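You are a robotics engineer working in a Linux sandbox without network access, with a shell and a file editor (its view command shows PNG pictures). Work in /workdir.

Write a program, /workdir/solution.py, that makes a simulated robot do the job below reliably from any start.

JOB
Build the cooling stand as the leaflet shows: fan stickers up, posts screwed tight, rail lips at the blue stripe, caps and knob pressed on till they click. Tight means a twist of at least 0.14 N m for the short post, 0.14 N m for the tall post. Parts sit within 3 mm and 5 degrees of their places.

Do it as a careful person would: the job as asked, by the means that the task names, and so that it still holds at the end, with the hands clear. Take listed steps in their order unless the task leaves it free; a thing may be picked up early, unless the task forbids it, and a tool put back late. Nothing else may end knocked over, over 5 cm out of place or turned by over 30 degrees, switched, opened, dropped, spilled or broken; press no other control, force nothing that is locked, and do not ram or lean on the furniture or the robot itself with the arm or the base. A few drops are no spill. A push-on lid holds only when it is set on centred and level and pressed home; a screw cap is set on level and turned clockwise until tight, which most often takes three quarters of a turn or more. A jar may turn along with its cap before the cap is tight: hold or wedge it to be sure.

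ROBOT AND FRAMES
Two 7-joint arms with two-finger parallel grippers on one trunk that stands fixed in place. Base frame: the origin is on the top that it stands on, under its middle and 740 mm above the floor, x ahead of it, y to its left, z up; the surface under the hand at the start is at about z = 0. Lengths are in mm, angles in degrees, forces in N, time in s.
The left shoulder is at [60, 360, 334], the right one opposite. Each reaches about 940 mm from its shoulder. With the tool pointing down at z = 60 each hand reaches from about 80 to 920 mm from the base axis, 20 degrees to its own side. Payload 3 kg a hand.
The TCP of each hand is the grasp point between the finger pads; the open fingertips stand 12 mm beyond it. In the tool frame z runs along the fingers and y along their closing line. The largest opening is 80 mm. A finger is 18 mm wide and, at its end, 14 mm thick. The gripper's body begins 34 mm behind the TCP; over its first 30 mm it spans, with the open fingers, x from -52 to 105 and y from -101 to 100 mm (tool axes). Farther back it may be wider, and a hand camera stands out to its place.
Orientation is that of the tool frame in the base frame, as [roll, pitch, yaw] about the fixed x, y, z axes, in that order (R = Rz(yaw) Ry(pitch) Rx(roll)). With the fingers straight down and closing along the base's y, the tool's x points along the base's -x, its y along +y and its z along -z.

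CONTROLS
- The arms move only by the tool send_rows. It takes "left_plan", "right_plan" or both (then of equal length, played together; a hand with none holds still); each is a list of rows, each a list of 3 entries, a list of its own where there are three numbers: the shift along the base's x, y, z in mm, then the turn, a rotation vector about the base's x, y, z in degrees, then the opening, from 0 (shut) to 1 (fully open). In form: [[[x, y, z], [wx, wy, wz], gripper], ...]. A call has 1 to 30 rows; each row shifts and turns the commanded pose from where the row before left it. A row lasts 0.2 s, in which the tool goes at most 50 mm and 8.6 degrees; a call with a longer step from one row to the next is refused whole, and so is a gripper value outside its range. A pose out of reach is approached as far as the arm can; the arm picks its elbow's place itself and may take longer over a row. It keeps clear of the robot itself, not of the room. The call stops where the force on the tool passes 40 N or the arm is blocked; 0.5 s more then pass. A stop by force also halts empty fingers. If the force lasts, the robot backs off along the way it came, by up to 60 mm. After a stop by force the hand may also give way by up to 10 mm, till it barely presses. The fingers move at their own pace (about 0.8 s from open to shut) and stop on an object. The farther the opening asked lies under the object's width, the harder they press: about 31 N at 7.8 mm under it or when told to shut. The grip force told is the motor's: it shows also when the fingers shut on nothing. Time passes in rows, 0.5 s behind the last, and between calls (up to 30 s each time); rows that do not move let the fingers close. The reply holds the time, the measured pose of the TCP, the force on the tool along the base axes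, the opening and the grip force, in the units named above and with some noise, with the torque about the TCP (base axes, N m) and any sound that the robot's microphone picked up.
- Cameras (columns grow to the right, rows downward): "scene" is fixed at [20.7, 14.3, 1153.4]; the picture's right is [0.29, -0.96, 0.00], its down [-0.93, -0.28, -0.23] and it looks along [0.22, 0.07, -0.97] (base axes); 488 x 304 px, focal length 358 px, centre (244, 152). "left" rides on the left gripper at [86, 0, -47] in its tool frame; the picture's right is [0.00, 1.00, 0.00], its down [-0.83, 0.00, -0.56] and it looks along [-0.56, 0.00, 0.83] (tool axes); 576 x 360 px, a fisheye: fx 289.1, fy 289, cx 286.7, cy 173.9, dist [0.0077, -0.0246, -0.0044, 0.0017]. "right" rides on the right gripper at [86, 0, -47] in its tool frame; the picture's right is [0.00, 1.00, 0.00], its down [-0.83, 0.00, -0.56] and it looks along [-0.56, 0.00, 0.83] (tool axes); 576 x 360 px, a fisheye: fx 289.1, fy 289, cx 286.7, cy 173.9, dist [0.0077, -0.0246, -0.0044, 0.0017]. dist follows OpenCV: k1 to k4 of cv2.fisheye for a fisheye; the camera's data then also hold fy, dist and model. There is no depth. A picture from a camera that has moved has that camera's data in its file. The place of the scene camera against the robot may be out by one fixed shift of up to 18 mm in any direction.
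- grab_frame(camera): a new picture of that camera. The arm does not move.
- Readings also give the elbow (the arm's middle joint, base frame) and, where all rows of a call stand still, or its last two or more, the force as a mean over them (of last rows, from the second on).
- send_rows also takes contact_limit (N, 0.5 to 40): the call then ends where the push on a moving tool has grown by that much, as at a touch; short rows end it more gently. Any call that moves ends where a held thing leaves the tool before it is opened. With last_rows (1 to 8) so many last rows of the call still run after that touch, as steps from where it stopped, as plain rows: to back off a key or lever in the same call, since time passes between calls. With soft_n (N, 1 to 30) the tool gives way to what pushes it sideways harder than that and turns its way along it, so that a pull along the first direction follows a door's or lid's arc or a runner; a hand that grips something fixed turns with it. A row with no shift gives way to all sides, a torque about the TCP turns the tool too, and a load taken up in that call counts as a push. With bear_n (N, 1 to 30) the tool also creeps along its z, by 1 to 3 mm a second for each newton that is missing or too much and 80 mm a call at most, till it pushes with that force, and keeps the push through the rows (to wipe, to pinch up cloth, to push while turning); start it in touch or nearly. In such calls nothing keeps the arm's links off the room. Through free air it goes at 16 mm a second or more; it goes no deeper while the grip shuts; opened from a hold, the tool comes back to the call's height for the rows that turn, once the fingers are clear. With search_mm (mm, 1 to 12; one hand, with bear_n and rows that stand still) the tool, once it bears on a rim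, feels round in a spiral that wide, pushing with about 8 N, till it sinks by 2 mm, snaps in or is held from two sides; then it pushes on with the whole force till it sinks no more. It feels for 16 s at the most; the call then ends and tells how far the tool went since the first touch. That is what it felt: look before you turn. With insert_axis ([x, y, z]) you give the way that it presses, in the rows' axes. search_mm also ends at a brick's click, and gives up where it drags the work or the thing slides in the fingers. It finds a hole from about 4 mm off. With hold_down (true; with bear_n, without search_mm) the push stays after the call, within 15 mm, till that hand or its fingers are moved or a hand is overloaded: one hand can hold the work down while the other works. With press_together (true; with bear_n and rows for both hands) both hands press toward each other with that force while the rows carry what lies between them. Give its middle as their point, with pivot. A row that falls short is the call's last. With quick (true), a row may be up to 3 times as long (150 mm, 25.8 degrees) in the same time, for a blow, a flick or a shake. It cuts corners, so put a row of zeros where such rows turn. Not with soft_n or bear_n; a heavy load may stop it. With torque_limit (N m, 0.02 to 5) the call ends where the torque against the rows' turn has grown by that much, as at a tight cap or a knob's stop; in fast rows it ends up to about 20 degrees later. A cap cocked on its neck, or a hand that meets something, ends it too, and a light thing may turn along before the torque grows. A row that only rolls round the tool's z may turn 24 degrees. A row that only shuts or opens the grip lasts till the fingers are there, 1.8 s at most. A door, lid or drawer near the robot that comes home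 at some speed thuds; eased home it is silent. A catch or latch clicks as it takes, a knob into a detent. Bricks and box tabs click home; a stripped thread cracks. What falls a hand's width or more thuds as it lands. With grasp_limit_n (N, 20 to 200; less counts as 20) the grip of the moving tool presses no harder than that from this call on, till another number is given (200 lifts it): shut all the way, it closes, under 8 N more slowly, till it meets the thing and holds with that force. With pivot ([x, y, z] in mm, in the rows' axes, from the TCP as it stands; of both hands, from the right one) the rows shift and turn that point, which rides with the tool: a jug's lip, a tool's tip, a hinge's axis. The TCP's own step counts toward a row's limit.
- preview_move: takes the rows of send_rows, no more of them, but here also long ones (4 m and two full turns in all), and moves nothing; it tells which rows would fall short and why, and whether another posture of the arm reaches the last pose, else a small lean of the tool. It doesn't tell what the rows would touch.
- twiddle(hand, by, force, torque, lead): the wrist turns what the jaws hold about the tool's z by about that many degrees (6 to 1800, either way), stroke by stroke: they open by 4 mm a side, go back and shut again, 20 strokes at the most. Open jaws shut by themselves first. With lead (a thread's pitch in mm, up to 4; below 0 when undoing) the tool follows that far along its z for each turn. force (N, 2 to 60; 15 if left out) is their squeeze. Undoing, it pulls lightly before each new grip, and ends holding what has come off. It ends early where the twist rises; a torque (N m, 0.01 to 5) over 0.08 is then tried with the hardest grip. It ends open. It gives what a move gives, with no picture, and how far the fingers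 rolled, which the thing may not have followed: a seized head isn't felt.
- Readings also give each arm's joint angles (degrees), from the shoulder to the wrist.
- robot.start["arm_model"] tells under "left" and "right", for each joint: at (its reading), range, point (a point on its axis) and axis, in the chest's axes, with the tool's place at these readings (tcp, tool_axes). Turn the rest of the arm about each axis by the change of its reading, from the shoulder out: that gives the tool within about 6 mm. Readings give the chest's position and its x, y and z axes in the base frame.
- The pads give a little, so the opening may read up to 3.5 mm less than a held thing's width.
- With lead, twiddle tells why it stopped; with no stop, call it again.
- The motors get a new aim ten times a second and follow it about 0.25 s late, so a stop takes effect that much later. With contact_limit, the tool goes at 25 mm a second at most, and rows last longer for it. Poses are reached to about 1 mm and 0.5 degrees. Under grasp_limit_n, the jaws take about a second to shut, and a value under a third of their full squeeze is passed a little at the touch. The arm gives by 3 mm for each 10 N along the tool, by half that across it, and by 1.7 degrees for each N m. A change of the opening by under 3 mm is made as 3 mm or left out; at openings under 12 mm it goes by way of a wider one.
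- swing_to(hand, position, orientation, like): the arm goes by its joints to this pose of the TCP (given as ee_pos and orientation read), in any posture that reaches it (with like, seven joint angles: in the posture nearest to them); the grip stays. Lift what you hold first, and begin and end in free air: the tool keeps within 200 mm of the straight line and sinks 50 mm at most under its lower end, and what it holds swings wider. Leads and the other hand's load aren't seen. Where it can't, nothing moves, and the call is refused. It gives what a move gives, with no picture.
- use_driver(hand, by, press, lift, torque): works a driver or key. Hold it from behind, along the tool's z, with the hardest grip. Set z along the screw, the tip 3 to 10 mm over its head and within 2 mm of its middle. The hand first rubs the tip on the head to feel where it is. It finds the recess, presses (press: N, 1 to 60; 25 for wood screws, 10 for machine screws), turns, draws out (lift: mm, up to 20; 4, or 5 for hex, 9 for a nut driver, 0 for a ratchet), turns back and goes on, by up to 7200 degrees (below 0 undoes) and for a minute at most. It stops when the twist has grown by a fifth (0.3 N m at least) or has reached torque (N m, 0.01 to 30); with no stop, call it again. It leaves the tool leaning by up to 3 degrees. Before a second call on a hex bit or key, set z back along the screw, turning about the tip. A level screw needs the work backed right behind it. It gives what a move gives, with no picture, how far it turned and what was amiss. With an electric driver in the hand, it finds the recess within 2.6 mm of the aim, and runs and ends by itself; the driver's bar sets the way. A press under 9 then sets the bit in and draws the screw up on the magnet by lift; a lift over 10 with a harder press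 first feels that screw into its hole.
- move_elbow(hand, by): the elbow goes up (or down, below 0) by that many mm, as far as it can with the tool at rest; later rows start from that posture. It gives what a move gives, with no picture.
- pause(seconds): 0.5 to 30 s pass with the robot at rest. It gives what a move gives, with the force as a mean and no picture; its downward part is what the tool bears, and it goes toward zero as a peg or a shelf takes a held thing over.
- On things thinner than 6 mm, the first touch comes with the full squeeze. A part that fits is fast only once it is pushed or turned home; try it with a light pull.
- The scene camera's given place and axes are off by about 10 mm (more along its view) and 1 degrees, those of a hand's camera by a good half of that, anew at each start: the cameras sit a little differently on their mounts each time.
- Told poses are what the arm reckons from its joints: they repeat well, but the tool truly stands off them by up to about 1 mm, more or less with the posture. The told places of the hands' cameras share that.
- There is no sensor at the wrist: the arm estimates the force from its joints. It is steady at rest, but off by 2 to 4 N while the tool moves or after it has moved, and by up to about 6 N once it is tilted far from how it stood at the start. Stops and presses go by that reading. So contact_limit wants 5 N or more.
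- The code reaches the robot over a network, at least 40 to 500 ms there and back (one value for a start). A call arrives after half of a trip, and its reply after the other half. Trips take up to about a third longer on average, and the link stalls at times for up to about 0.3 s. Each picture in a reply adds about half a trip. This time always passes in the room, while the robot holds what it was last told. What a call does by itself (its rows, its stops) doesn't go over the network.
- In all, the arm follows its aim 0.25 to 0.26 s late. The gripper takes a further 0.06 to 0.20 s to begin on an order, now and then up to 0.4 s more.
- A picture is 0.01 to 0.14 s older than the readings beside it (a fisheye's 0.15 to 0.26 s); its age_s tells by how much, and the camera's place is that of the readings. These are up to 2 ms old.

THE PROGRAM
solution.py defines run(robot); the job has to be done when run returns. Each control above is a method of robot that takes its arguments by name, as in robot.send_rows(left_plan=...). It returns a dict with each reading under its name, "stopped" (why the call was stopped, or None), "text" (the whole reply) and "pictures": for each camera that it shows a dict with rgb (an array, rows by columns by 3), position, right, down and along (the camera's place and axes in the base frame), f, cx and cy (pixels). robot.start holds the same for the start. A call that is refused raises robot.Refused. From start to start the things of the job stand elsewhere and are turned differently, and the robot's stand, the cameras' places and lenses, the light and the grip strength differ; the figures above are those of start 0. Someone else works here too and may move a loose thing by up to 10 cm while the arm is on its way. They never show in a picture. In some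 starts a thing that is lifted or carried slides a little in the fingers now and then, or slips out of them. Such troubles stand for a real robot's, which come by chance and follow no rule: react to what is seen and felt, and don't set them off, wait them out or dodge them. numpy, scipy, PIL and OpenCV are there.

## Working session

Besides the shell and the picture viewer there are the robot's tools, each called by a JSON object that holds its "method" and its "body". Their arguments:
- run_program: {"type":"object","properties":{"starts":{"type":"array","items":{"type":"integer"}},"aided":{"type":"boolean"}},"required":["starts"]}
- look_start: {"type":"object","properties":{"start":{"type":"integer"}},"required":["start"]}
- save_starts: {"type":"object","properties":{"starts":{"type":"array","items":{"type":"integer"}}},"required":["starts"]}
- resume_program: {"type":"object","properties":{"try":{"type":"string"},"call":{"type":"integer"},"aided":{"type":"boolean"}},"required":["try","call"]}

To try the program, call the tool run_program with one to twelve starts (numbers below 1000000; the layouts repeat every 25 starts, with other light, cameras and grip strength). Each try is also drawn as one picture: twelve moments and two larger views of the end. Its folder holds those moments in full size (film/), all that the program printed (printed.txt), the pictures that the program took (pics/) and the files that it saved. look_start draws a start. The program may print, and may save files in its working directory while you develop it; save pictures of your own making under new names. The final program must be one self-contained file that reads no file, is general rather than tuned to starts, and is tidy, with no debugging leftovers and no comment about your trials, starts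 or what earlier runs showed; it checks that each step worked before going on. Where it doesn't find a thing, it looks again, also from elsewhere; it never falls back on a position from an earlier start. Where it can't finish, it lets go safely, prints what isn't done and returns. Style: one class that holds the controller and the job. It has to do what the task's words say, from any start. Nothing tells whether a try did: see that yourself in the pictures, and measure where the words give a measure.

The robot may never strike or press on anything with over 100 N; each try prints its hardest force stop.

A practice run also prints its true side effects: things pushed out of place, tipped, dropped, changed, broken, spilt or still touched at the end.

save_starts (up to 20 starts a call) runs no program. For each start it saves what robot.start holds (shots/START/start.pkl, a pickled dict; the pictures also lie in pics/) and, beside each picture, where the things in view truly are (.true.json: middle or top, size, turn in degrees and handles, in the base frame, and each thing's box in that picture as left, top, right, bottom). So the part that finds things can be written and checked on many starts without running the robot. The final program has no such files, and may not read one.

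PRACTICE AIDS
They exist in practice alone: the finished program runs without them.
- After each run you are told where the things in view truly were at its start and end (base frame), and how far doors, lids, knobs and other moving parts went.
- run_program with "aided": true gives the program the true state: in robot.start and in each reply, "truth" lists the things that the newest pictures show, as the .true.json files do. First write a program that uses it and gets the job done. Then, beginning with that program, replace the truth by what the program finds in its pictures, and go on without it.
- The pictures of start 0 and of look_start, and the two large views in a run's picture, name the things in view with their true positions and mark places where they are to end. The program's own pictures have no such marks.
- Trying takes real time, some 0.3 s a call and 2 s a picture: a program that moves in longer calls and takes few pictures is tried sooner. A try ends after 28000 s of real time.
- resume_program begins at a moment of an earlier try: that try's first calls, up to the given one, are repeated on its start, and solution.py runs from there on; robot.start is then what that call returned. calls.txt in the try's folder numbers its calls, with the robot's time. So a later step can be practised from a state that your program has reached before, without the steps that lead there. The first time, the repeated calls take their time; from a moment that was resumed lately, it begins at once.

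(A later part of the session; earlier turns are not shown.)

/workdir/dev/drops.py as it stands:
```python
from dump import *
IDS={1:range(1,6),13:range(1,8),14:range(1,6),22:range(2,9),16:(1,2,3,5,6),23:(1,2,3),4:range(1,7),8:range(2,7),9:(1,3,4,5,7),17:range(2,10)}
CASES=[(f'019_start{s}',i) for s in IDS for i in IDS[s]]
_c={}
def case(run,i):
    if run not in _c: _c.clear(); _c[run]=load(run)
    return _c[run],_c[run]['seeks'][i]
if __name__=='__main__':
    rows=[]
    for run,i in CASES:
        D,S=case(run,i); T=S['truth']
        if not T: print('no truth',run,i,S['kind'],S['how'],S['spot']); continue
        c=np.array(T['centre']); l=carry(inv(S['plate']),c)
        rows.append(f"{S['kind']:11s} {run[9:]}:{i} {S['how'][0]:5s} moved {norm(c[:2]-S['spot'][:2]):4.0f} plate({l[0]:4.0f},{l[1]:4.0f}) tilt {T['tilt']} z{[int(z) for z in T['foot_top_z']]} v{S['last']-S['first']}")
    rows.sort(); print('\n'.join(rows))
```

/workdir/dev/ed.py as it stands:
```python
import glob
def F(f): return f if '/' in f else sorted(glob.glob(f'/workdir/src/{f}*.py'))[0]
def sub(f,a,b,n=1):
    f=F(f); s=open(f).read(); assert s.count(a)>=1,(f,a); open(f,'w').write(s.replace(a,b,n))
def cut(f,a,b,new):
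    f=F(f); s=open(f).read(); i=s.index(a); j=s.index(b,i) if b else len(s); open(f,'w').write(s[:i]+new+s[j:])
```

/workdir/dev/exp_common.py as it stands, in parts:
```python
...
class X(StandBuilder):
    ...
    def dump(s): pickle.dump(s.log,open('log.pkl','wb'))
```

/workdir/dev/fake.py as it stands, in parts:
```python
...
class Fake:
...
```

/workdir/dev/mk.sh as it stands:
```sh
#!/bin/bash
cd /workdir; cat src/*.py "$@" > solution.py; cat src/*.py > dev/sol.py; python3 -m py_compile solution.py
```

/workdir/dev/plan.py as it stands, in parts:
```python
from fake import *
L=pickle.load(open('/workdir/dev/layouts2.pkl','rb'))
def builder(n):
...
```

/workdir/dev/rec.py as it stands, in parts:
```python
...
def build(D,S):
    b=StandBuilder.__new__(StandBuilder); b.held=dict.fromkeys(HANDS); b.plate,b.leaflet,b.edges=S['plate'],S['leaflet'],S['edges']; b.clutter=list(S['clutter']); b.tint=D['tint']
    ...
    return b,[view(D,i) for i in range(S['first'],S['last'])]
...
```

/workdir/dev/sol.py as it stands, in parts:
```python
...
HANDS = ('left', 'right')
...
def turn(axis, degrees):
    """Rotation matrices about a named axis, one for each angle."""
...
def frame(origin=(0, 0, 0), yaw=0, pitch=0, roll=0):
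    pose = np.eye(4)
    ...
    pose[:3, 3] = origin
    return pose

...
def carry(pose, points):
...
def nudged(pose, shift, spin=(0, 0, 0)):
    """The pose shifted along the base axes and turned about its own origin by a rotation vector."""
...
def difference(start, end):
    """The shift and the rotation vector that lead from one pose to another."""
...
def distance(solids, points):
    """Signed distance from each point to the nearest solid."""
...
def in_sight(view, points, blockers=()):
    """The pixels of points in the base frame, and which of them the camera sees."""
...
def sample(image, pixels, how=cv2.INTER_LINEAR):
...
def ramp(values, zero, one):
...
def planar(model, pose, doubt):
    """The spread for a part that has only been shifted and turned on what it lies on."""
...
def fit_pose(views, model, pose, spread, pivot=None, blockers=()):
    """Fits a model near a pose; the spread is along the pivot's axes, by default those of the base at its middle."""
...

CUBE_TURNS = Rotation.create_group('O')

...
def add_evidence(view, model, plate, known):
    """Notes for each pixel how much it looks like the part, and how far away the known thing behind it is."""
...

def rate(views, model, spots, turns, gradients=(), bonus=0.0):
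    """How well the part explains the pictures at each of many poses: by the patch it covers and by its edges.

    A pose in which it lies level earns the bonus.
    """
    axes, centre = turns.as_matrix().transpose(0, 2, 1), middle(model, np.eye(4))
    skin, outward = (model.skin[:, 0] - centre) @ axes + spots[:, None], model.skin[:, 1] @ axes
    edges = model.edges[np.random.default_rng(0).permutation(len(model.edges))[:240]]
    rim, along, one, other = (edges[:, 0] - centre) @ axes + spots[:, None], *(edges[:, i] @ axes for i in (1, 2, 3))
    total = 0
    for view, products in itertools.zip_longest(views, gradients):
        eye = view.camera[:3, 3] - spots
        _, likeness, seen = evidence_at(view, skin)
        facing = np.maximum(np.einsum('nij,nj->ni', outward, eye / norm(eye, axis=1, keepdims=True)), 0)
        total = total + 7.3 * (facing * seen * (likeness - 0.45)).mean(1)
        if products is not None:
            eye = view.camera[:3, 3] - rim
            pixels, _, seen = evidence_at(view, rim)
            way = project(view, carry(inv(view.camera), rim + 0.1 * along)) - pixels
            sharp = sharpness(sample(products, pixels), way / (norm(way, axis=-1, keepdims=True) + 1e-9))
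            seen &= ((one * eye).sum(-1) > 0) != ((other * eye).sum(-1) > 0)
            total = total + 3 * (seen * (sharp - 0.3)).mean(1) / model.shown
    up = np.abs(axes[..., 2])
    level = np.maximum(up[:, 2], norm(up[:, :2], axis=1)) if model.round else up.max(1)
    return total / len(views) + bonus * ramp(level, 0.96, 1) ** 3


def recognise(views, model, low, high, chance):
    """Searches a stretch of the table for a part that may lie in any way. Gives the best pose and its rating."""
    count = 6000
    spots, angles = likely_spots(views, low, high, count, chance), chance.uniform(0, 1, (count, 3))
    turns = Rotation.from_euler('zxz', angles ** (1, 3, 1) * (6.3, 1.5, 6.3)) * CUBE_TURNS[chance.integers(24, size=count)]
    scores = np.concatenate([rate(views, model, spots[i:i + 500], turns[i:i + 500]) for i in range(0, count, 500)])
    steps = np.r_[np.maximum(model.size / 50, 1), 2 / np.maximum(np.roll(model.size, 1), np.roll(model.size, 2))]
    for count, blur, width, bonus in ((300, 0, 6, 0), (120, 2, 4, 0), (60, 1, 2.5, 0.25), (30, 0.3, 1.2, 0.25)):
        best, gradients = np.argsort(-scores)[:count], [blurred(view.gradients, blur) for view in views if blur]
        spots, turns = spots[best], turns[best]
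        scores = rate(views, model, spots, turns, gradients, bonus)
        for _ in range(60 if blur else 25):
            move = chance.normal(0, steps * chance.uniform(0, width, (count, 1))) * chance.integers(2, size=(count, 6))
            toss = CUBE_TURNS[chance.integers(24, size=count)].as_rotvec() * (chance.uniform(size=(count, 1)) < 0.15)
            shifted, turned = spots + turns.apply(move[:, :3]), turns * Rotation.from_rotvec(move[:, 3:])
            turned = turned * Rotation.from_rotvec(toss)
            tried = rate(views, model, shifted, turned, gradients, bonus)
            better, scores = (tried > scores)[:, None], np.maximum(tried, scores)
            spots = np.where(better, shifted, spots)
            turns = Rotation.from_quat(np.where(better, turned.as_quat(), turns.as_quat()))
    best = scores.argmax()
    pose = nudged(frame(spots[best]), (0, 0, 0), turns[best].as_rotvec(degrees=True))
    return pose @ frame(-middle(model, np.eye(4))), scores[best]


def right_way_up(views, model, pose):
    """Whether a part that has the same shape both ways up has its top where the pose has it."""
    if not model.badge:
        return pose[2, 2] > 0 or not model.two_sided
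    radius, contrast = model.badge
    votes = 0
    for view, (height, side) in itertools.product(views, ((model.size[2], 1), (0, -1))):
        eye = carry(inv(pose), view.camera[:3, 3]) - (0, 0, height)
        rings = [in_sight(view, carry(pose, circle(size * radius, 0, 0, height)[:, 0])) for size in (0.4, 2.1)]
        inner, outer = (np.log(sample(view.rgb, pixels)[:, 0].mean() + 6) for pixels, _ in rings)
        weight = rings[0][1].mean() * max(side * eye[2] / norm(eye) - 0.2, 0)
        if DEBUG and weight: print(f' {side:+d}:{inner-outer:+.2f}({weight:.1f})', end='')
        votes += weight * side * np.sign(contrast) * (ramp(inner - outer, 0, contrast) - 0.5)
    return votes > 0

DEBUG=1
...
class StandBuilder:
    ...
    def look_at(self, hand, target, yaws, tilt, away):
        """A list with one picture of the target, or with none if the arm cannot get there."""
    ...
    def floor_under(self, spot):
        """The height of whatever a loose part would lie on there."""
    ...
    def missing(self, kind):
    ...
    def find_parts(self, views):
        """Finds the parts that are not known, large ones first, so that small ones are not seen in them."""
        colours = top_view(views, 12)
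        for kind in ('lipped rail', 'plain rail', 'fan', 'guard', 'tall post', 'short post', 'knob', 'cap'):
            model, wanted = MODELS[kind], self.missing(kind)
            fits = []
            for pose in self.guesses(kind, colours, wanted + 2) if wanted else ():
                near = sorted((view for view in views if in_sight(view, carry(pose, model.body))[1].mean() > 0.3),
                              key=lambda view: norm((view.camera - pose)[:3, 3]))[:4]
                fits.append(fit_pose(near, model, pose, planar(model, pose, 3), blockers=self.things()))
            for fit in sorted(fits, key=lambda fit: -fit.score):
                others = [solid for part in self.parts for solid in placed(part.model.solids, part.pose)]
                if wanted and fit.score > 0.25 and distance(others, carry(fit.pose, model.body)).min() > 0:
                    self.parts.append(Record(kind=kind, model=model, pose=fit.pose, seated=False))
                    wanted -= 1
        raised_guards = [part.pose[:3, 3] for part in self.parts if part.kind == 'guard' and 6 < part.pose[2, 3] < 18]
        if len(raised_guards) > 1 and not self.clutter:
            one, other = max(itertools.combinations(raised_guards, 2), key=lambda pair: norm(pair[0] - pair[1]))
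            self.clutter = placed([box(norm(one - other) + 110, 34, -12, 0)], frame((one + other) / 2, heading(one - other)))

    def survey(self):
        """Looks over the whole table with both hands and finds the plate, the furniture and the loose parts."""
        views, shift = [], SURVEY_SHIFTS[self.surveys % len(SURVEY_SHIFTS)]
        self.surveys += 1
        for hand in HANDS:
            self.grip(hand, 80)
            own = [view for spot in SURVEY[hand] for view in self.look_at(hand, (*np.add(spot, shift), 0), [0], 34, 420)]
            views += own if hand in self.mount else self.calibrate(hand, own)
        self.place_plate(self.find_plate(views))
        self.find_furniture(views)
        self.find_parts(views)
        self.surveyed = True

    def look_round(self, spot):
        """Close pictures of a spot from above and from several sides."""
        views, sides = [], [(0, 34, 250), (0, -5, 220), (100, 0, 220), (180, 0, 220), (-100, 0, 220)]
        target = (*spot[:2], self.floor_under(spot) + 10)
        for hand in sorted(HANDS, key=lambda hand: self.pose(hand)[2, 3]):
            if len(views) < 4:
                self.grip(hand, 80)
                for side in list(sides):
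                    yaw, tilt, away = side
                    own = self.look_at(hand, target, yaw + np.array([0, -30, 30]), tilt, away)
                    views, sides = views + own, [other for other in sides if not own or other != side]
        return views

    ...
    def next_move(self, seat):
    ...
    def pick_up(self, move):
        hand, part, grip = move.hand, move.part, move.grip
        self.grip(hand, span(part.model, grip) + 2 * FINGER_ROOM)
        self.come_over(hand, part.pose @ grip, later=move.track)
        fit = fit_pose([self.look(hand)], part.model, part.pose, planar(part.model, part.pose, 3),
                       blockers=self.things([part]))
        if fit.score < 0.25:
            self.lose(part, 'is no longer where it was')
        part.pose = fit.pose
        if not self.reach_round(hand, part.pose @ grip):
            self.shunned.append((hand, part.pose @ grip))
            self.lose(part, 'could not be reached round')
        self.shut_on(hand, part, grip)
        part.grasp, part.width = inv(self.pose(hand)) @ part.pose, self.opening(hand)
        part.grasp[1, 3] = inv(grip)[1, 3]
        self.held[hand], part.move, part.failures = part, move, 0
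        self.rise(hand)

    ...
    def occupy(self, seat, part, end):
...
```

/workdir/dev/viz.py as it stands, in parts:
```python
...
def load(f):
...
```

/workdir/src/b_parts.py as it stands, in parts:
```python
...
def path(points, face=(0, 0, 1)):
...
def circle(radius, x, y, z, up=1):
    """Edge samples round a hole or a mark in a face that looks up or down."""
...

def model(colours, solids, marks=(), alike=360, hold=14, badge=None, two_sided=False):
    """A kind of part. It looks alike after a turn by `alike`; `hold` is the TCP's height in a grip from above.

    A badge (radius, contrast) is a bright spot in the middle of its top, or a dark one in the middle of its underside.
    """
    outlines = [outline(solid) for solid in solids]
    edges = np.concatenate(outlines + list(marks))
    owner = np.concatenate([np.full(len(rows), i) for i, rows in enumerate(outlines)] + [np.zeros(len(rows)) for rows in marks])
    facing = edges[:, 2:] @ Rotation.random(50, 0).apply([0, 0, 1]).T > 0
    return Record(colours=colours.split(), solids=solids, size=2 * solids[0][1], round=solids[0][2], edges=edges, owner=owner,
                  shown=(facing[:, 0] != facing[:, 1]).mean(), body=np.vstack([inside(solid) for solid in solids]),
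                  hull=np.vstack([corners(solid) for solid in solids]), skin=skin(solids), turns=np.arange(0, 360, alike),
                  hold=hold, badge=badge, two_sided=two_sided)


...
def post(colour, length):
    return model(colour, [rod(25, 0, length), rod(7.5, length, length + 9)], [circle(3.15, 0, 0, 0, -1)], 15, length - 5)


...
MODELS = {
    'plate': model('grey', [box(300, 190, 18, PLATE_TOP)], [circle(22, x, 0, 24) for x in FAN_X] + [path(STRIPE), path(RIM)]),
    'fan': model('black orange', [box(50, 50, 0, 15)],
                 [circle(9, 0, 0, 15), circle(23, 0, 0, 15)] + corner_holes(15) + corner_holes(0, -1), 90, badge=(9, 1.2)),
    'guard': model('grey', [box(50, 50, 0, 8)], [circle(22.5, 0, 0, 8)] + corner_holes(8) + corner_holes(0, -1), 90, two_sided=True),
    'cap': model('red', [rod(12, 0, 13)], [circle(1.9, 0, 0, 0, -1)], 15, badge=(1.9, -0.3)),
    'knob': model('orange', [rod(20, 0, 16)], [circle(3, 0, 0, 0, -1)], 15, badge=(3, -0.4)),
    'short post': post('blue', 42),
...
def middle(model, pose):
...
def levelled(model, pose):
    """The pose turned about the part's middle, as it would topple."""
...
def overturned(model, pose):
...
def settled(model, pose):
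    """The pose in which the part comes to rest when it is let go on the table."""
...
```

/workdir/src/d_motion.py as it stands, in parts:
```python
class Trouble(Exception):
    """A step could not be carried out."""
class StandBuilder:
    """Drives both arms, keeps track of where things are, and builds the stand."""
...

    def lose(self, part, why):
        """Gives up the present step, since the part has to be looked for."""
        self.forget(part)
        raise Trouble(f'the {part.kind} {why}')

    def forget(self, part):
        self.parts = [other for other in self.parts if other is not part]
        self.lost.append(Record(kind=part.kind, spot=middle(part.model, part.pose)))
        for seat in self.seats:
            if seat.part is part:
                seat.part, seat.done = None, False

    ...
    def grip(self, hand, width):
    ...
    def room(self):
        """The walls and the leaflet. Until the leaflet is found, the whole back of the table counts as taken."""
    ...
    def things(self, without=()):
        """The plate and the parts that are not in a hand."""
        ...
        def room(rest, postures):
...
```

```bash
cd /workdir && cat > /tmp/e.py <<'E'
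import sys; sys.path.insert(0,'/workdir/dev')
from ed import *
f='c_rec'
cut(f,'def right_way_up',None,'''def right_way_up(views, model, pose):
    """The pose, or the pose turned over: a fan has its sticker on top, a cap or the knob its hole underneath."""
    votes = 0 if model.badge else pose[2, 2] - model.least_up
    for view, side in itertools.product(views, (1, -1) if model.badge else ()):
        end = pose @ model.solids[0][0] @ frame((0, 0, side * model.size[2] / 2))
        (inner, seen), (outer, _) = (in_sight(view, carry(end, circle(size * model.badge, 0, 0, 0)[:, 0])) for size in (0.4, 2.1))
        if model.round:
            top = ramp(sample(view.rgb, inner)[:, 0].mean() / (sample(view.rgb, outer)[:, 0].mean() + 1), 0.6, 1)
        else:
            top = sample(view.colours['orange'], inner).mean()
        eye = carry(inv(end), view.camera[:3, 3])
        votes += side * seen.mean() * max(side * eye[2] / norm(eye) - 0.2, 0) * (top - 0.5)
    return pose if votes >= 0 else overturned(model, pose)

''')
sub('b_parts',"hold=14, badge=None, two_sided=False):","hold=14, badge=0.0, least_up=-2.0):")
sub('b_parts',"    A badge (radius, contrast) is a bright spot in the middle of its top, or a dark one in the middle of its underside.\n","    `badge` is the radius of a sticker or hole that tells its top from its underside. Without one, it counts as turned\n    over once the upward share of its z is below `least_up`.\n")
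sub('b_parts',"badge=badge, two_sided=two_sided","badge=badge, least_up=least_up")
sub('b_parts',"badge=(9, 1.2)","badge=9"); sub('b_parts',"badge=(1.9, -0.3)","badge=1.9"); sub('b_parts',"badge=(3, -0.4)","badge=3")
sub('b_parts',"two_sided=True","least_up=0",2)
sub('b_parts',"15, length - 5)","15, length - 5, least_up=-0.7)")
cut('e_seeing','    def look_round(self, spot):',None,'''    def look_round(self, spot, away):
        """Pictures of a spot from above and from several sides."""
        views, sides = [], [(0, 34, 30), (0, -5, 0), (95, -5, 0), (180, -5, 0), (-95, -5, 0)]
        for hand, farther in itertools.product(sorted(HANDS, key=lambda hand: self.pose(hand)[2, 3]), (0, 70)):
            if len(views) < 4 + bool(farther):
                self.grip(hand, 80)
                for yaw, tilt, back in list(sides):
                    own = self.look_at(hand, spot, yaw + np.array([0, -30, 30]), tilt, away + back + farther)
                    views, sides = views + own, [side for side in sides if not own or side != (yaw, tilt, back)]
        return views

    def search(self, views, kind, spot, reach):
        """The most likely pose of a part that is not known, within some reach of a spot, and its rating."""
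        model, known, found = MODELS[kind], self.things() + self.room()[2::2], []
        for view in views:
            add_evidence(view, model, self.plate, known)
        low, high = np.maximum(spot[:2] - reach, (-80, self.edges[0])), np.minimum(spot[:2] + reach, (760, self.edges[1]))
        while len(found) < 3 and all(rating < 2.3 for _, rating in found):
            found.append(recognise(views, model, low, np.maximum(high, low + 20), self.chance))
        return max(found, key=lambda one: one[1])

    def seek(self, lost):
        """Looks for a part round the spot where it was last seen, and then closely at what was found."""
        model, close = MODELS[lost.kind], lost.reach < 100
        spot = lost.spot if close else np.r_[lost.spot[:2], self.floor_under(lost.spot) + 10]
        views = self.look_round(spot, 140 + model.size.max() / 3 if close else 230) if self.missing(lost.kind) else []
        if len(views) < 2:
            return
        pose, rating = self.search(views, lost.kind, spot, lost.reach)
        spins = np.degrees(1 / np.maximum(np.roll(model.size, 1), np.roll(model.size, 2)))
        fit = fit_pose(views, model, pose, (1, 1, 1, *spins), pose @ model.solids[0][0], self.things())
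        clear = np.percentile(distance(self.things(), carry(fit.pose, model.body)), 30) > 0
        if close and rating > 1.1 and fit.share > 0.5 and clear:
            level = levelled(model, fit.pose)
            pose = level if norm(difference(level, fit.pose)[1]) < 2 * spins[0] else fit.pose
            self.admit(Record(kind=lost.kind, model=model, pose=right_way_up(views, model, pose), seated=False))
        elif not close and rating > 0.5 and clear:
            self.lost.insert(0, Record(kind=lost.kind, spot=middle(model, fit.pose), reach=NEAR, sure=False))
        elif lost.sure:
            self.lost.insert(0, Record(kind=lost.kind, spot=spot, reach=FAR, sure=False))

    def admit(self, part):
        """Notes a part that was found again. It may have fallen into a seat."""
        self.parts.append(part)
        for seat, angle in itertools.product(self.seats, part.model.turns):
            end = seat.pose @ frame(yaw=angle)
            off = carry(inv(self.plate @ end) @ part.pose, part.model.hull) - part.model.hull
            if (seat.kind == part.kind and not seat.part and not part.seated
                    and norm(off[:, :2], axis=1).max() < 2.5 + 1.5 * part.model.round and off[:, 2].max() < seat.proud):
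                self.occupy(seat, part, end)
''')
E
python3 /tmp/e.py && grep -n "forget\|self.lose(\|self.lost" src/*.py
```

```text
src/d_motion.py:20:        self.lost = []                                  # where parts were last seen that have to be looked for
src/d_motion.py:46:                self.lose(part, f'slipped out of the {hand} hand')
src/d_motion.py:51:        self.forget(part)
src/d_motion.py:54:    def forget(self, part):
src/d_motion.py:56:        self.lost.append(Record(kind=part.kind, spot=middle(part.model, part.pose)))
src/e_seeing.py:200:            self.lost.insert(0, Record(kind=lost.kind, spot=middle(model, fit.pose), reach=NEAR, sure=False))
src/e_seeing.py:202:            self.lost.insert(0, Record(kind=lost.kind, spot=spot, reach=FAR, sure=False))
src/f_planning.py:177:            self.lose(next(part for part in self.parts if part.kind == seat.kind and not part.seated), 'cannot be taken')
src/g_handling.py:26:            self.lose(part, 'is not between the fingers')
src/g_handling.py:35:            self.lose(part, 'is no longer where it was')
src/g_handling.py:39:            self.lose(part, 'could not be reached round')
src/g_handling.py:90:        self.forget(part)
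src/g_handling.py:108:        self.forget(push.part)
src/g_handling.py:140:            self.lose(part, 'is not in its place')
src/g_handling.py:216:            self.lose(part, 'could not be reached round')
src/h_job.py:21:        self.forget(part)
src/h_job.py:30:        if self.lost and self.surveyed:
src/h_job.py:31:            return self.seek(self.lost.pop(0))
```

```bash
cd /workdir && cat > /tmp/e.py <<'E'
import sys; sys.path.insert(0,'/workdir/dev')
from ed import *
sub('e_seeing',"lost.reach < 100","lost.reaches[0] == NEAR")
sub('e_seeing',"spot, lost.reach)","spot, lost.reaches[0])")
sub('e_seeing',"reach=NEAR, sure=False))","reaches=[NEAR]))")
sub('e_seeing',"        elif lost.sure:\n","        elif lost.reaches[1:]:\n")
sub('e_seeing',"reach=FAR, sure=False))","reaches=lost.reaches[1:]))")
sub('d_motion',"f'slipped out of the {hand} hand')","f'slipped out of the {hand} hand', [FAR])")
cut('d_motion',"    def lose(self","        for seat in self.seats:",'''    def lose(self, part, why, reaches=(NEAR, FAR)):
        """Gives up the present step, since the part has to be looked for."""
        self.forget(part, reaches)
        raise Trouble(f'the {part.kind} {why}')

    def forget(self, part, reaches=(NEAR, FAR)):
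        """Notes that a part has to be looked for, within each of the reaches in turn."""
        self.parts = [other for other in self.parts if other is not part]
        self.lost.append(Record(kind=part.kind, spot=middle(part.model, part.pose), reaches=reaches))
''')
sub('g_h',"'is no longer where it was')","'is no longer where it was', [FAR])")
sub('g_h',"        if fit.score < 0.25:","        if fit.score < 0.25 and fit.share < 0.6:")
sub('c_rec',"CUBE_TURNS = ","NEAR, FAR = 40, 270                                 # reaches of the search for a lost part\nCUBE_TURNS = ")
sub('e_seeing',"                fits.append(fit_pose(near, model, pose, planar(model, pose, 3), blockers=self.things()))\n","                fits.append(fit_pose(near, model, pose, planar(model, pose, 3), blockers=self.things()))\n                fits[-1].pose = right_way_up(near, model, fits[-1].pose)\n")
sub('e_seeing',"""        self.find_parts(views)
        self.surveyed = True
""","""        self.find_parts(views)
        for kind in filter(self.missing, MODELS):
            spot = middle(MODELS[kind], self.search(views, kind, np.zeros(3), 1000)[0])
            self.lost.append(Record(kind=kind, spot=spot, reaches=[FAR]))
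        self.surveyed = True
""")
E
python3 /tmp/e.py && bash dev/mk.sh dev/dbg.py && cat > dev/t45.py <<'E'
from rec import *
from rec4 import tile
ims=[]; k=int(sys.argv[1]); out={}
for run,i in [c for c in CASES if len(sys.argv)<3 or case(*c)[1]['kind'] in sys.argv[2:]][k::2]:
    D,S=case(run,i); b,V=build(D,S); m=MODELS[S['kind']]; T=S['truth']; t0=time.time(); b.lost=[]
    for v in V: v.tint=D['tint'][v.hand]
    for seat,j in zip(b.seats,S['seats']):
        if j is not None: seat.part=b.parts[j]
    b.look_round=lambda spot,away:V; n=len(b.parts); got=[]
    s0=b.search; b.search=lambda *a:(got.append(s0(*a)),got[-1])[1]
    b.lost=[Record(kind=S['kind'],spot=S['spot'],reaches=[FAR])]
    while b.lost: b.seek(b.lost.pop())
    ok=len(b.parts)>n; P=b.parts[-1].pose if ok else got[-1][0]; out[run,i]=P
    d=lambda P: f"t{np.degrees(np.arccos(np.clip(P[2,2],-1,1))):.0f} "+(f"e{norm(middle(m,P)-T['centre']):.1f}" if T else f"z{middle(m,P)[2]:.0f}")
    msg=f"{run[9:]}:{i} {S['kind']} {time.time()-t0:.0f}s {T and T['tilt']} {'OK' if ok else 'NONE'} {np.round([g[1] for g in got],1)} {d(P)} "+'SEATED'*(ok and b.parts[-1].seated)
    if ok:   # ghosts: search again with the part known
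        b.missing=lambda kind:1; n=len(b.parts); got.clear(); b.lost=[Record(kind=S['kind'],spot=S['spot'],reaches=[FAR])]
        while b.lost: b.seek(b.lost.pop())
        msg+=f" ghost {np.round([g[1] for g in got],1)} "+('ACCEPTED %s'%middle(m,b.parts[-1].pose).round() if len(b.parts)>n else '')
    print(msg,flush=True)
pickle.dump(out,open(f'/workdir/dev/found{k}.pkl','wb'))
E
cd dev; export OMP_NUM_THREADS=1 OPENBLAS_NUM_THREADS=1; (python3 t45.py 0 > /tmp/r0.txt 2>&1 & python3 t45.py 1 > /tmp/r1.txt 2>&1; wait); cat /tmp/r0.txt /tmp/r1.txt
```

```text
Still running in the background as job /tmp/bash_jobs.1000/32963e9da834 (pid 5733).
```

```bash
cd /workdir && cat dev/plan.py dev/t16.py dev/t42.py dev/fake.py | head -120
```

```text
from fake import *
L=pickle.load(open('/workdir/dev/layouts2.pkl','rb'))
def builder(n):
    d=L[n]; b=StandBuilder(Fake(d['start'])); b.robot.preview_move=lambda **k: dict(text='')
    b.plate,b.leaflet,b.edges,b.clutter=d['plate'],d['leaflet'],d['edges'],list(d['clutter'])
    b.parts=[Record(kind=k,model=MODELS[k],pose=P.copy(),seated=False) for k,P,_ in d['parts']]
    return b
from plan import *
for n in map(int,sys.argv[1:]) if len(sys.argv)>1 else range(25):
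    b=builder(n); out=[]; t0=time.time()
    for seat in b.seats:
        c=[p for p in b.parts if p.kind==seat.kind and not p.seated]
        if not c: 
            b.parts.append(Record(kind=seat.kind,model=MODELS[seat.kind],pose=b.plate@seat.pose,seated=True)); out.append('-'); continue
        p=c[0]; o=seat.kind[0]+':'
        try:
          for k in range(6):
            m=b.next_move(seat)
            if m.push:
                m.push.tool=m.push.pose@m.grip
                h=m.hand; o+=f"<push {m.push.part.kind} {m.push.shift[:2].round()} {m.part and m.part.kind} {h[0]}{m.cost:.0f}/{tilt_of(m.push.tool):.0f} {time.time()-t0:.0f}s>"; r=m.part
                if r: b.grip(h,34); b.travel(h,b.stance(h,r,r.pose,m.grip)[1],m.track); r.grasp=inv(m.grip); r.width=0; b.held[h]=r
                else: b.grip(h,0)
                try:
                    b.come_over(h,m.push.tool); b.glide(h,backed(nudged(m.push.tool,m.push.shift),60)); m.push.part.pose=nudged(m.push.part.pose,m.push.shift)
                    if r: b.come_over(h,r.pose@m.grip)
                finally: b.held[h]=None
                continue
            p=m.part; T=p.pose@m.grip; t=tilt_of(T)
            o+=('' if p.kind==seat.kind else f'[{p.kind}]')+f'{m.hand[0]}{m.cost:.0f}'+(f'/{t:.0f}' if abs(t)>1 else '')
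            # routes
            h=m.hand; tr=b.stance(h,p,p.pose,m.grip)[1]; b.grip(h,span(p.model,m.grip)+10); b.travel(h,tr,m.track)
            p.grasp=inv(m.grip); p.width=0; b.held[h]=p; q0=b.joints(OTHER[h]); zs=[]; sw=b.robot.swing_to
            def rec(hand,position,orientation,like):
                if hand==h: zs.append(arm_frames(h,np.linspace(b.joints(h),like,7))[-1][0][:,2].max())
                return sw(hand,position,orientation,like)
            b.robot.swing_to=rec
            try:
                tool=b.plate@m.end@m.grip if m.rest is None else release_pose(m.rest,m.grip)@m.grip
                b.travel(h,b.reach(h,[backed(tool,seat.lift if m.rest is None else 60),tool])[1])
            finally: b.robot.swing_to=sw; b.held[h]=None
            o+=(f'^{max(zs):.0f}' if max(zs)>150 else '')+('P' if norm(q0-b.joints(OTHER[h]))>1 else '')
            if m.rest is None: break
            p.pose=settled(p.model,m.rest); o+='>'
        except Trouble as e: o+=f'!!{e} {p.pose[:2,3].round()}'; b.parts+=[q for q in c if not any(q is r for r in b.parts)]
        p.pose=b.plate@seat.pose; p.seated=True; out.append(o)
    print(n,f'{time.time()-t0:.0f}s',' '.join(out),flush=True)
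from top import *
def upto(n,kind,k=0):
    b=builder(n)
    for seat in b.seats:
        if seat.kind==kind and kind!='cap': break
        c=[p for p in b.parts if p.kind==seat.kind and not p.seated]
        if kind=='cap' and seat.kind=='cap':
            c.sort(key=lambda p:-min(norm(p.pose[:2,3]-(60,-360)),norm(p.pose[:2,3])+25))
            if len(c)==1: break
        c[0].pose=b.plate@seat.pose; c[0].seated=True
    return b,[p for p in b.parts if p.kind==kind and not p.seated][0]
if __name__=='__main__':
  for n,kind in ((8,'lipped rail'),(10,'plain rail'),(24,'plain rail')):
    b,p=upto(n,kind); print(n,kind,'leaflet',b.leaflet[:2,3],'rail in leaflet frame',(inv(b.leaflet)@p.pose)[:2,3])
    around=b.things([p])+b.fixtures()
    for length in (90,130,50):
      for yaw in facings(p.model,p.pose):
        way=frame((*p.pose[:2,3],0),yaw); shift=length*way[:3,0]; back=carry(inv(way) @ p.pose, p.model.hull)[:, 0].min()
        free=distance(around,swept(p.model,p.pose,shift)[1:]).min(); tk=b.takes(p,nudged(p.pose,shift),pairs_of((0,15,-15,30,-30)))
        o=''
        if free>3 and tk:
            for T in way@frame((back-6,0,0))@pushers(None):
                sh=np.vstack([HAND_BODY,finger_points(0)]); g=b.hand_gap('left',carry(T,sh[:,:3])[None],sh[:,3],parked('right',T[:3,3]))[0]
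                o+=f' {tilt_of(T):.0f}:{g:.0f}/'+'/'.join(f'{b.room_for(h,T,0,[])[0]:.0f}' for h in HANDS)
        print('  ',length,round(yaw),f'free {free:.0f}',len(tk),o)
import sys,time; sys.path.insert(0,'/workdir/dev')
import numpy as np, pickle
from sol import *
np.set_printoptions(suppress=True,precision=2,linewidth=170)
class Fake:
    class Refused(Exception): pass
    def __init__(s,start): s.start=start; s.st=dict(start,text='',stopped=None); s.n=0; s.lim=np.array(start['arm_model']['right']['range'])
    def setq(s,h,q):
        P=tool_pose(h,q); s.st=dict(s.st); s.st[h+'_joint angles']=list(q); s.st[h+'_ee_pos']=P[:3,3].tolist(); s.st[h+'_orientation']=Rotation.from_matrix(P[:3,:3]).as_euler('xyz',degrees=True).tolist()
    def swing_to(s,hand,position,orientation,like): s.setq(hand,np.array(like)); s.n+=1; return s.st
    def send_rows(s,**k):
        for h in HANDS:
            if h+'_plan' in k:
                q=np.array(s.st[h+'_joint angles']); P=tool_pose(h,q)
                for d,w,g in k[h+'_plan']:
                    P=nudged(P,d,w)
                    if np.any(d) or np.any(w):
                        Q=postures(h,P,s.lim+[-3,3],1.); q=Q[norm(Q-q,axis=1).argmin()]
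                s.setq(h,q); s.st[h+'_gripper_width']=g*80
        return s.st
    def grab_frame(s,camera): return {}
```

```bash
cd /workdir && cat > dev/t46.py <<'E'
from drops import *
from fake import Fake
F={}
for k in (0,1): F.update(pickle.load(open(f'/workdir/dev/found{k}.pkl','rb')))
def setup(run,i):
    D,S=case(run,i); b=StandBuilder(Fake(D['start'])); b.robot.preview_move=lambda **k: dict(text='')
    b.plate,b.leaflet,b.edges=S['plate'],S['leaflet'],S['edges']; b.clutter=list(S['clutter'])
    b.parts=[Record(kind=k,model=MODELS[k],pose=P,seated=st) for k,P,st in S['parts'] if st or k!=S['kind']]
    for seat,j in zip(b.seats,S['seats']):
        if j is not None: seat.part=True
    p=Record(kind=S['kind'],model=MODELS[S['kind']],pose=F[run,i],seated=False); b.parts.append(p)
    return b,p,next(s for s in b.seats if s.kind==p.kind and not s.part)
if __name__=='__main__':
  for run,i in (CASES[int(sys.argv[1])::2] if len(sys.argv[1])==1 else [('019_start'+a.split(':')[0],int(a.split(':')[1])) for a in sys.argv[1:]]):
    b,p,seat=setup(run,i); t0=time.time(); t=lambda P:f"{np.degrees(np.arccos(np.clip(P[2,2],-1,1))):.0f}"
    o=f'{run[9:]}:{i} {p.kind} t{t(p.pose)} z{middle(p.model,p.pose)[2]:.0f}: '
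    try:
        for k in range(5):
            m=b.next_move(seat)
            if m.push: o+=f'push {m.push.part.kind}; '; m.push.part.pose=nudged(m.push.part.pose,m.push.shift); continue
            o+=('' if m.part is p else f'[{m.part.kind}]')+f'{m.hand[0]}{m.cost:.0f}{m.tilts}'.replace(' ','')
            if m.rest is None: o+=' SEAT'; break
            m.part.pose=settled(m.part.model,m.rest); o+=f'>t{t(m.part.pose)} '
    except Trouble as e: o+=f'!! {e}'
    print(o,f'{time.time()-t0:.0f}s',flush=True)
E
echo ok
```

```text
ok
```

```bash
cd /workdir
cat /tmp/r0.txt /tmp/r1.txt; ps aux | grep t45 | head -3
```

```text
1:1 fan 23s 0 OK [3. 3.] t0 e0.7  ghost [2.3] 
1:3 guard 23s None OK [3.2 3.2] t0 z28  ghost [1.6 1.6] ACCEPTED [ 225. -101.    4.]
1:5 knob 41s None OK [2.1 2.1] t90 z10  ghost [1.2] 
13:2 fan 21s None OK [2.8 2.8] t0 z31  ghost [1.7 1.7] ACCEPTED [296. 254.   7.]
13:4 guard 22s 0 OK [2.9 2.9] t0 e0.4  ghost [2.4] 
13:6 plain rail 21s 162 OK [2.5 2.5] t14 e1.1  ghost [1.3] 
14:1 fan 24s 180 OK [2.8 2.8] t180 e0.5  ghost [1.7] 
14:3 lipped rail 62s 97 OK [2. 2.] t97 e6.7  ghost [0.3] 
14:5 knob 57s None OK [2.2 2.3] t0 z8  ghost [1.4] 
22:3 guard 13s None OK [3.4 3.4] t0 z4  ghost [2.3] 
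22:5 short post 22s None OK [2.9 2.8] t0 z44  ghost [1.1] 
22:7 plain rail 24s None OK [2.5 2.5] t0 z7  ghost [0.6 0.7] 
16:1 fan 60s 126 OK [2.1 2. ] t126 e0.6  ghost [0.7 0.7] 
16:3 guard 24s None OK [2.3 2.3] t0 z4  ghost [2.6 2.6] ACCEPTED [198.  15.  54.]
16:6 knob 56s None OK [2.1 2.1] t90 z10  ghost [1.5] 
23:2 guard 21s 180 OK [3.2 3.2] t0 e0.5  ghost [2.5] 
4:1 fan 24s 0 OK [3.2 3.2] t0 e0.9  ghost [0.9 0.9] 
4:3 guard 27s None OK [2.5 2.5] t0 z51  ghost [2.4] 
4:5 plain rail 26s 87 OK [2.5 2.5] t90 e1.1  ghost [1.] 
8:2 fan 24s 18 OK [3. 3.] t18 e0.3  ghost [1.  1.2] 
8:4 guard 25s 0 OK [2.7 2.7] t0 e0.4  ghost [2.2] 
8:6 knob 50s None OK [2.2 2.2] t90 z10  ghost [1.1] 
9:3 guard 21s 9 OK [2.6 2.6] t9 e0.9  ghost [2.3] 
9:5 lipped rail 63s 137 OK [1.8 1.8] t137 e6.6  ghost [1.] 
17:2 cap 59s 90 OK [1.6 1.6] t90 e1.6  ghost [1.2] 
17:4 cap 54s 87 OK [1.7 1.8] t90 e1.1  ghost [1.5] 
17:6 knob 49s None OK [2.3 2.2] t0 z31  ghost [1.4] 
17:8 tall post 21s None OK [2.3 2.3] t90 z12  ghost [1.1 1.1] 
1:2 guard 23s None OK [3.5 3.5] t0 z4  ghost [2.5] 
1:4 lipped rail 56s None OK [2. 2.] t80 z44  ghost [0.7] 
13:1 fan 24s None OK [2.9 2.9] t180 z8  ghost [2.1] 
13:3 guard 22s 180 OK [2.7 2.7] t0 e0.8  ghost [1.8] 
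13:5 lipped rail 17s 0 OK [2.3 2.4] t0 e6.8  ghost [1.4] 
13:7 knob 22s None OK [2.5 2.5] t180 z32  ghost [1.6] 
14:2 guard 23s 161 OK [3.2 3.2] t19 e0.6  ghost [2.4] 
14:4 plain rail 48s 29 OK [1.8 1.8] t29 e0.7  ghost [0.5 0.8] 
22:2 guard 25s 0 OK [3.2 3.2] t0 e0.6  ghost [2.3] 
22:4 guard 24s None OK [3.6 3.6] t0 z28  ghost [2.8] 
22:6 tall post 21s None OK [2.4 2.4] t90 z52  ghost [0.9 0.9] 
22:8 knob 58s None OK [2.2 2.2] t90 z32  ghost [1.7] 
16:2 guard 49s None OK [1.2 1.2] t0 z4  ghost [2.] 
16:5 plain rail 25s None OK [3. 3.] t0 z30  ghost [0.8 0.8] 
23:1 guard 24s 9 OK [2.5 2.5] t8 e1.1  ghost [2.3] 
23:3 plain rail 26s 0 OK [2.8 2.8] t0 e0.8  ghost [0.6 0.6] 
4:2 fan 22s 0 OK [2.9 2.9] t0 e0.7  ghost [0.7 0.8] 
4:4 guard 25s 23 OK [3. 3.] t23 e0.4  ghost [2.1] 
4:6 knob 58s None OK [2. 2.] t0 z31  ghost [0.8] 
8:3 guard 23s 0 OK [3.4 3.4] t0 e0.8  ghost [2.5] 
8:5 plain rail 28s 91 OK [2.5 2.5] t90 e0.3  ghost [1.5] 
9:1 fan 21s 180 OK [2.5 2.5] t180 e0.4  ghost [2.2] 
9:4 guard 22s 0 OK [3.6 3.6] t0 e0.3  ghost [2.5] 
9:7 knob 49s None OK [2.3 2.3] t90 z9  ghost [1.4] 
17:3 cap 23s 90 OK [2.6 2.6] t90 e1.3  ghost [1.6] 
17:5 cap 24s 0 OK [2.5 2.5] t0 e2.0  ghost [1.6] 
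17:7 short post 19s 90 OK [2.6 2.6] t90 e6.1  ghost [1.7] 
17:9 lipped rail 59s 73 OK [1.8 1.9] t73 e7.4  ghost [0.3] 
agent     6198  0.0  0.0   4320  2644 ?        S    02:44   0:00 grep t45
```

```bash
cd /workdir && cat > /tmp/e.py <<'E'
import sys; sys.path.insert(0,'/workdir/dev')
from ed import *
f='c_rec'
sub(f,'def rate(views, model, spots, turns, gradients=(), bonus=0.0):','def rate(views, model, known, spots, turns, gradients=(), bonus=0.0):')
sub(f,'    A pose in which it lies level earns the bonus.','    A pose in which it lies level earns the bonus, and one inside a known thing is marked down.')
sub(f,"ramp(level, 0.96, 1) ** 3","ramp(level, 0.96, 1) ** 3 - 3 * (distance(known, spots) < 1)")
sub(f,'def recognise(views, model, low','def recognise(views, model, known, low')
sub(f,'rate(views, model, spots[i','rate(views, model, known, spots[i')
sub(f,'= rate(views, model, spots,','= rate(views, model, known, spots,')
sub(f,'rate(views, model, shifted','rate(views, model, known, shifted')
sub('e_s','recognise(views, model, low','recognise(views, model, known, low')
sub('e_s',"        clear = np.percentile(distance(self.things(), carry(fit.pose, model.body)), 30) > 0\n","")
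sub('e_s'," and clear:",":",2)
sub('e_s',"all(rating < 2.3 for","all(rating < 2 for")
sub('e_s',"len(found) < 3","len(found) < 2")
E
python3 /tmp/e.py && bash dev/mk.sh dev/dbg.py && cd dev && export OMP_NUM_THREADS=1 OPENBLAS_NUM_THREADS=1; (timeout 560 python3 t46.py 0 > /tmp/r0.txt 2>&1 & timeout 560 python3 t46.py 1 > /tmp/r1.txt 2>&1; wait); cat /tmp/r0.txt /tmp/r1.txt | sort -k2,2
```

```text
17:2 cap t90 z30: !! the cap cannot be taken 1s
17:3 cap t90 z30: !! the cap cannot be taken 1s
17:4 cap t90 z29: !! the cap cannot be taken 1s
17:5 cap t0 z29: r6(55,55)>t0 r8(0,0) SEAT 3s
13:1 fan t180 z8: r7(0,0)>t180 r12(50,-40)>t90 l6(-25,48)>t0 r7(0,0) SEAT 1s
13:2 fan t0 z31: r13(0,0) SEAT 0s
14:1 fan t180 z8: r1(0,0)>t180 l6(-32,58)>t90 l4(-25,48)>t0 r7(0,0) SEAT 2s
16:1 fan t126 z41: r5(55,55)>t180 l5(-32,58)>t90 l11(-25,48)>t0 l7(0,0) SEAT 2s
1:1 fan t0 z31: r13(0,0) SEAT 0s
4:1 fan t0 z32: r12(0,0) SEAT 0s
4:2 fan t0 z32: r11(0,0) SEAT 0s
8:2 fan t18 z39: r6(15,15)>t0 r8(0,0) SEAT 1s
9:1 fan t180 z8: l7(-32,-32)>t180 r20(50,-40)>t90 l11(-25,48)>t0 l8(0,0) SEAT 1s
13:3 guard t0 z4: l6(0,0) SEAT 0s
13:4 guard t0 z51: r6(0,0) SEAT 0s
14:2 guard t19 z14: r2(0,0) SEAT 0s
16:2 guard t0 z4: !! no hand reaches the place of the guard 0s
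16:3 guard t0 z4: !! no hand reaches the place of the guard 0s
1:2 guard t0 z4: l8(0,0) SEAT 0s
1:3 guard t0 z28: r7(15,15)>t0 r7(0,0) SEAT 1s
22:2 guard t0 z4: r3(0,0) SEAT 0s
22:3 guard t0 z4: !! the guard cannot be taken 2s
22:4 guard t0 z28: r8(0,0) SEAT 0s
23:1 guard t8 z54: r2(0,0) SEAT 0s
23:2 guard t0 z28: r8(0,0) SEAT 0s
4:3 guard t0 z51: r7(0,0) SEAT 0s
4:4 guard t23 z17: r12(-15,-15)>t0 r7(0,0) SEAT 1s
8:3 guard t0 z28: l9(0,0) SEAT 0s
8:4 guard t0 z28: l6(0,0) SEAT 0s
9:3 guard t9 z55: l6(0,0) SEAT 0s
9:4 guard t0 z4: l3(0,0) SEAT 0s
13:7 knob t180 z32: l9(-25,48)>t90 l8(-25,48)>t0 l5(0,0) SEAT 3s
14:5 knob t0 z8: r5(15,15)>t0 r11(0,0) SEAT 1s
16:6 knob t90 z10: r10(-25,48)>t0 l4(0,0) SEAT 1s
17:6 knob t0 z31: r10(0,0) SEAT 0s
1:5 knob t90 z10: !! the knob cannot be taken 2s
22:8 knob t90 z32: l6(55,55)>t90 l9(-25,48)>t0 l4(0,0) SEAT 2s
4:6 knob t0 z31: l10(-30,-30)>t0 r5(0,0) SEAT 1s
8:6 knob t90 z10: !! no hand reaches the place of the knob 1s
9:7 knob t90 z9: !! no hand reaches the place of the knob 1s
13:5 lipped rail t0 z22: r2(0,0) SEAT 0s
14:3 lipped rail t97 z36: l7(0,0)>t90 l1(0,0)>t90 l2(0,0)>t90 l2(0,0)>t90 l1(0,0)>t90  7s
17:9 lipped rail t73 z41: l3(0,0)>t90 l4(0,0)>t90 l8(0,0)>t90 l0(0,0)>t90 l0(0,0)>t90  13s
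1:4 lipped rail t80 z44: r10(0,0)>t90 r3(0,0)>t90 r3(0,0)>t90 r3(0,0)>t90 r3(0,0)>t90  13s
9:5 lipped rail t137 z38: [cap]l1(0,0)>t0 [knob]l8(0,0)>t0 [short post]l1(0,0)>t0 [cap]l2(0,0)>t0 !! the lipped rail cannot be taken 4s
13:6 plain rail t14 z36: !! the plain rail cannot be taken 0s
14:4 plain rail t29 z36: l28(0,0)>t0 l17(0,0) SEAT 0s
16:5 plain rail t0 z30: r9(0,0)>t0 l1(0,0) SEAT 0s
22:7 plain rail t0 z7: !! the plain rail cannot be taken 0s
23:3 plain rail t0 z31: r8(0,0) SEAT 0s
4:5 plain rail t90 z46: r1(0,0)>t90 r0(0,0)>t90 r0(0,0)>t90 r0(0,0)>t90 r0(0,0)>t90  10s
8:5 plain rail t90 z41: l3(0,0)>t90 l0(0,0)>t90 l0(0,0)>t90 l1(0,0)>t90 l0(0,0)>t90  17s
17:7 short post t90 z12: r7(-32,58)>t0 l3(0,0) SEAT 2s
22:5 short post t0 z44: r0(0,0) SEAT 1s
17:8 tall post t90 z12: [short post]r11(0,0)>t0 [plain rail]r1(0,0)>t0 !! the tall post cannot be taken 5s
22:6 tall post t90 z52: l14(0,0)>t90 l5(-32,58)>t0 l4(0,0) SEAT 2s
```

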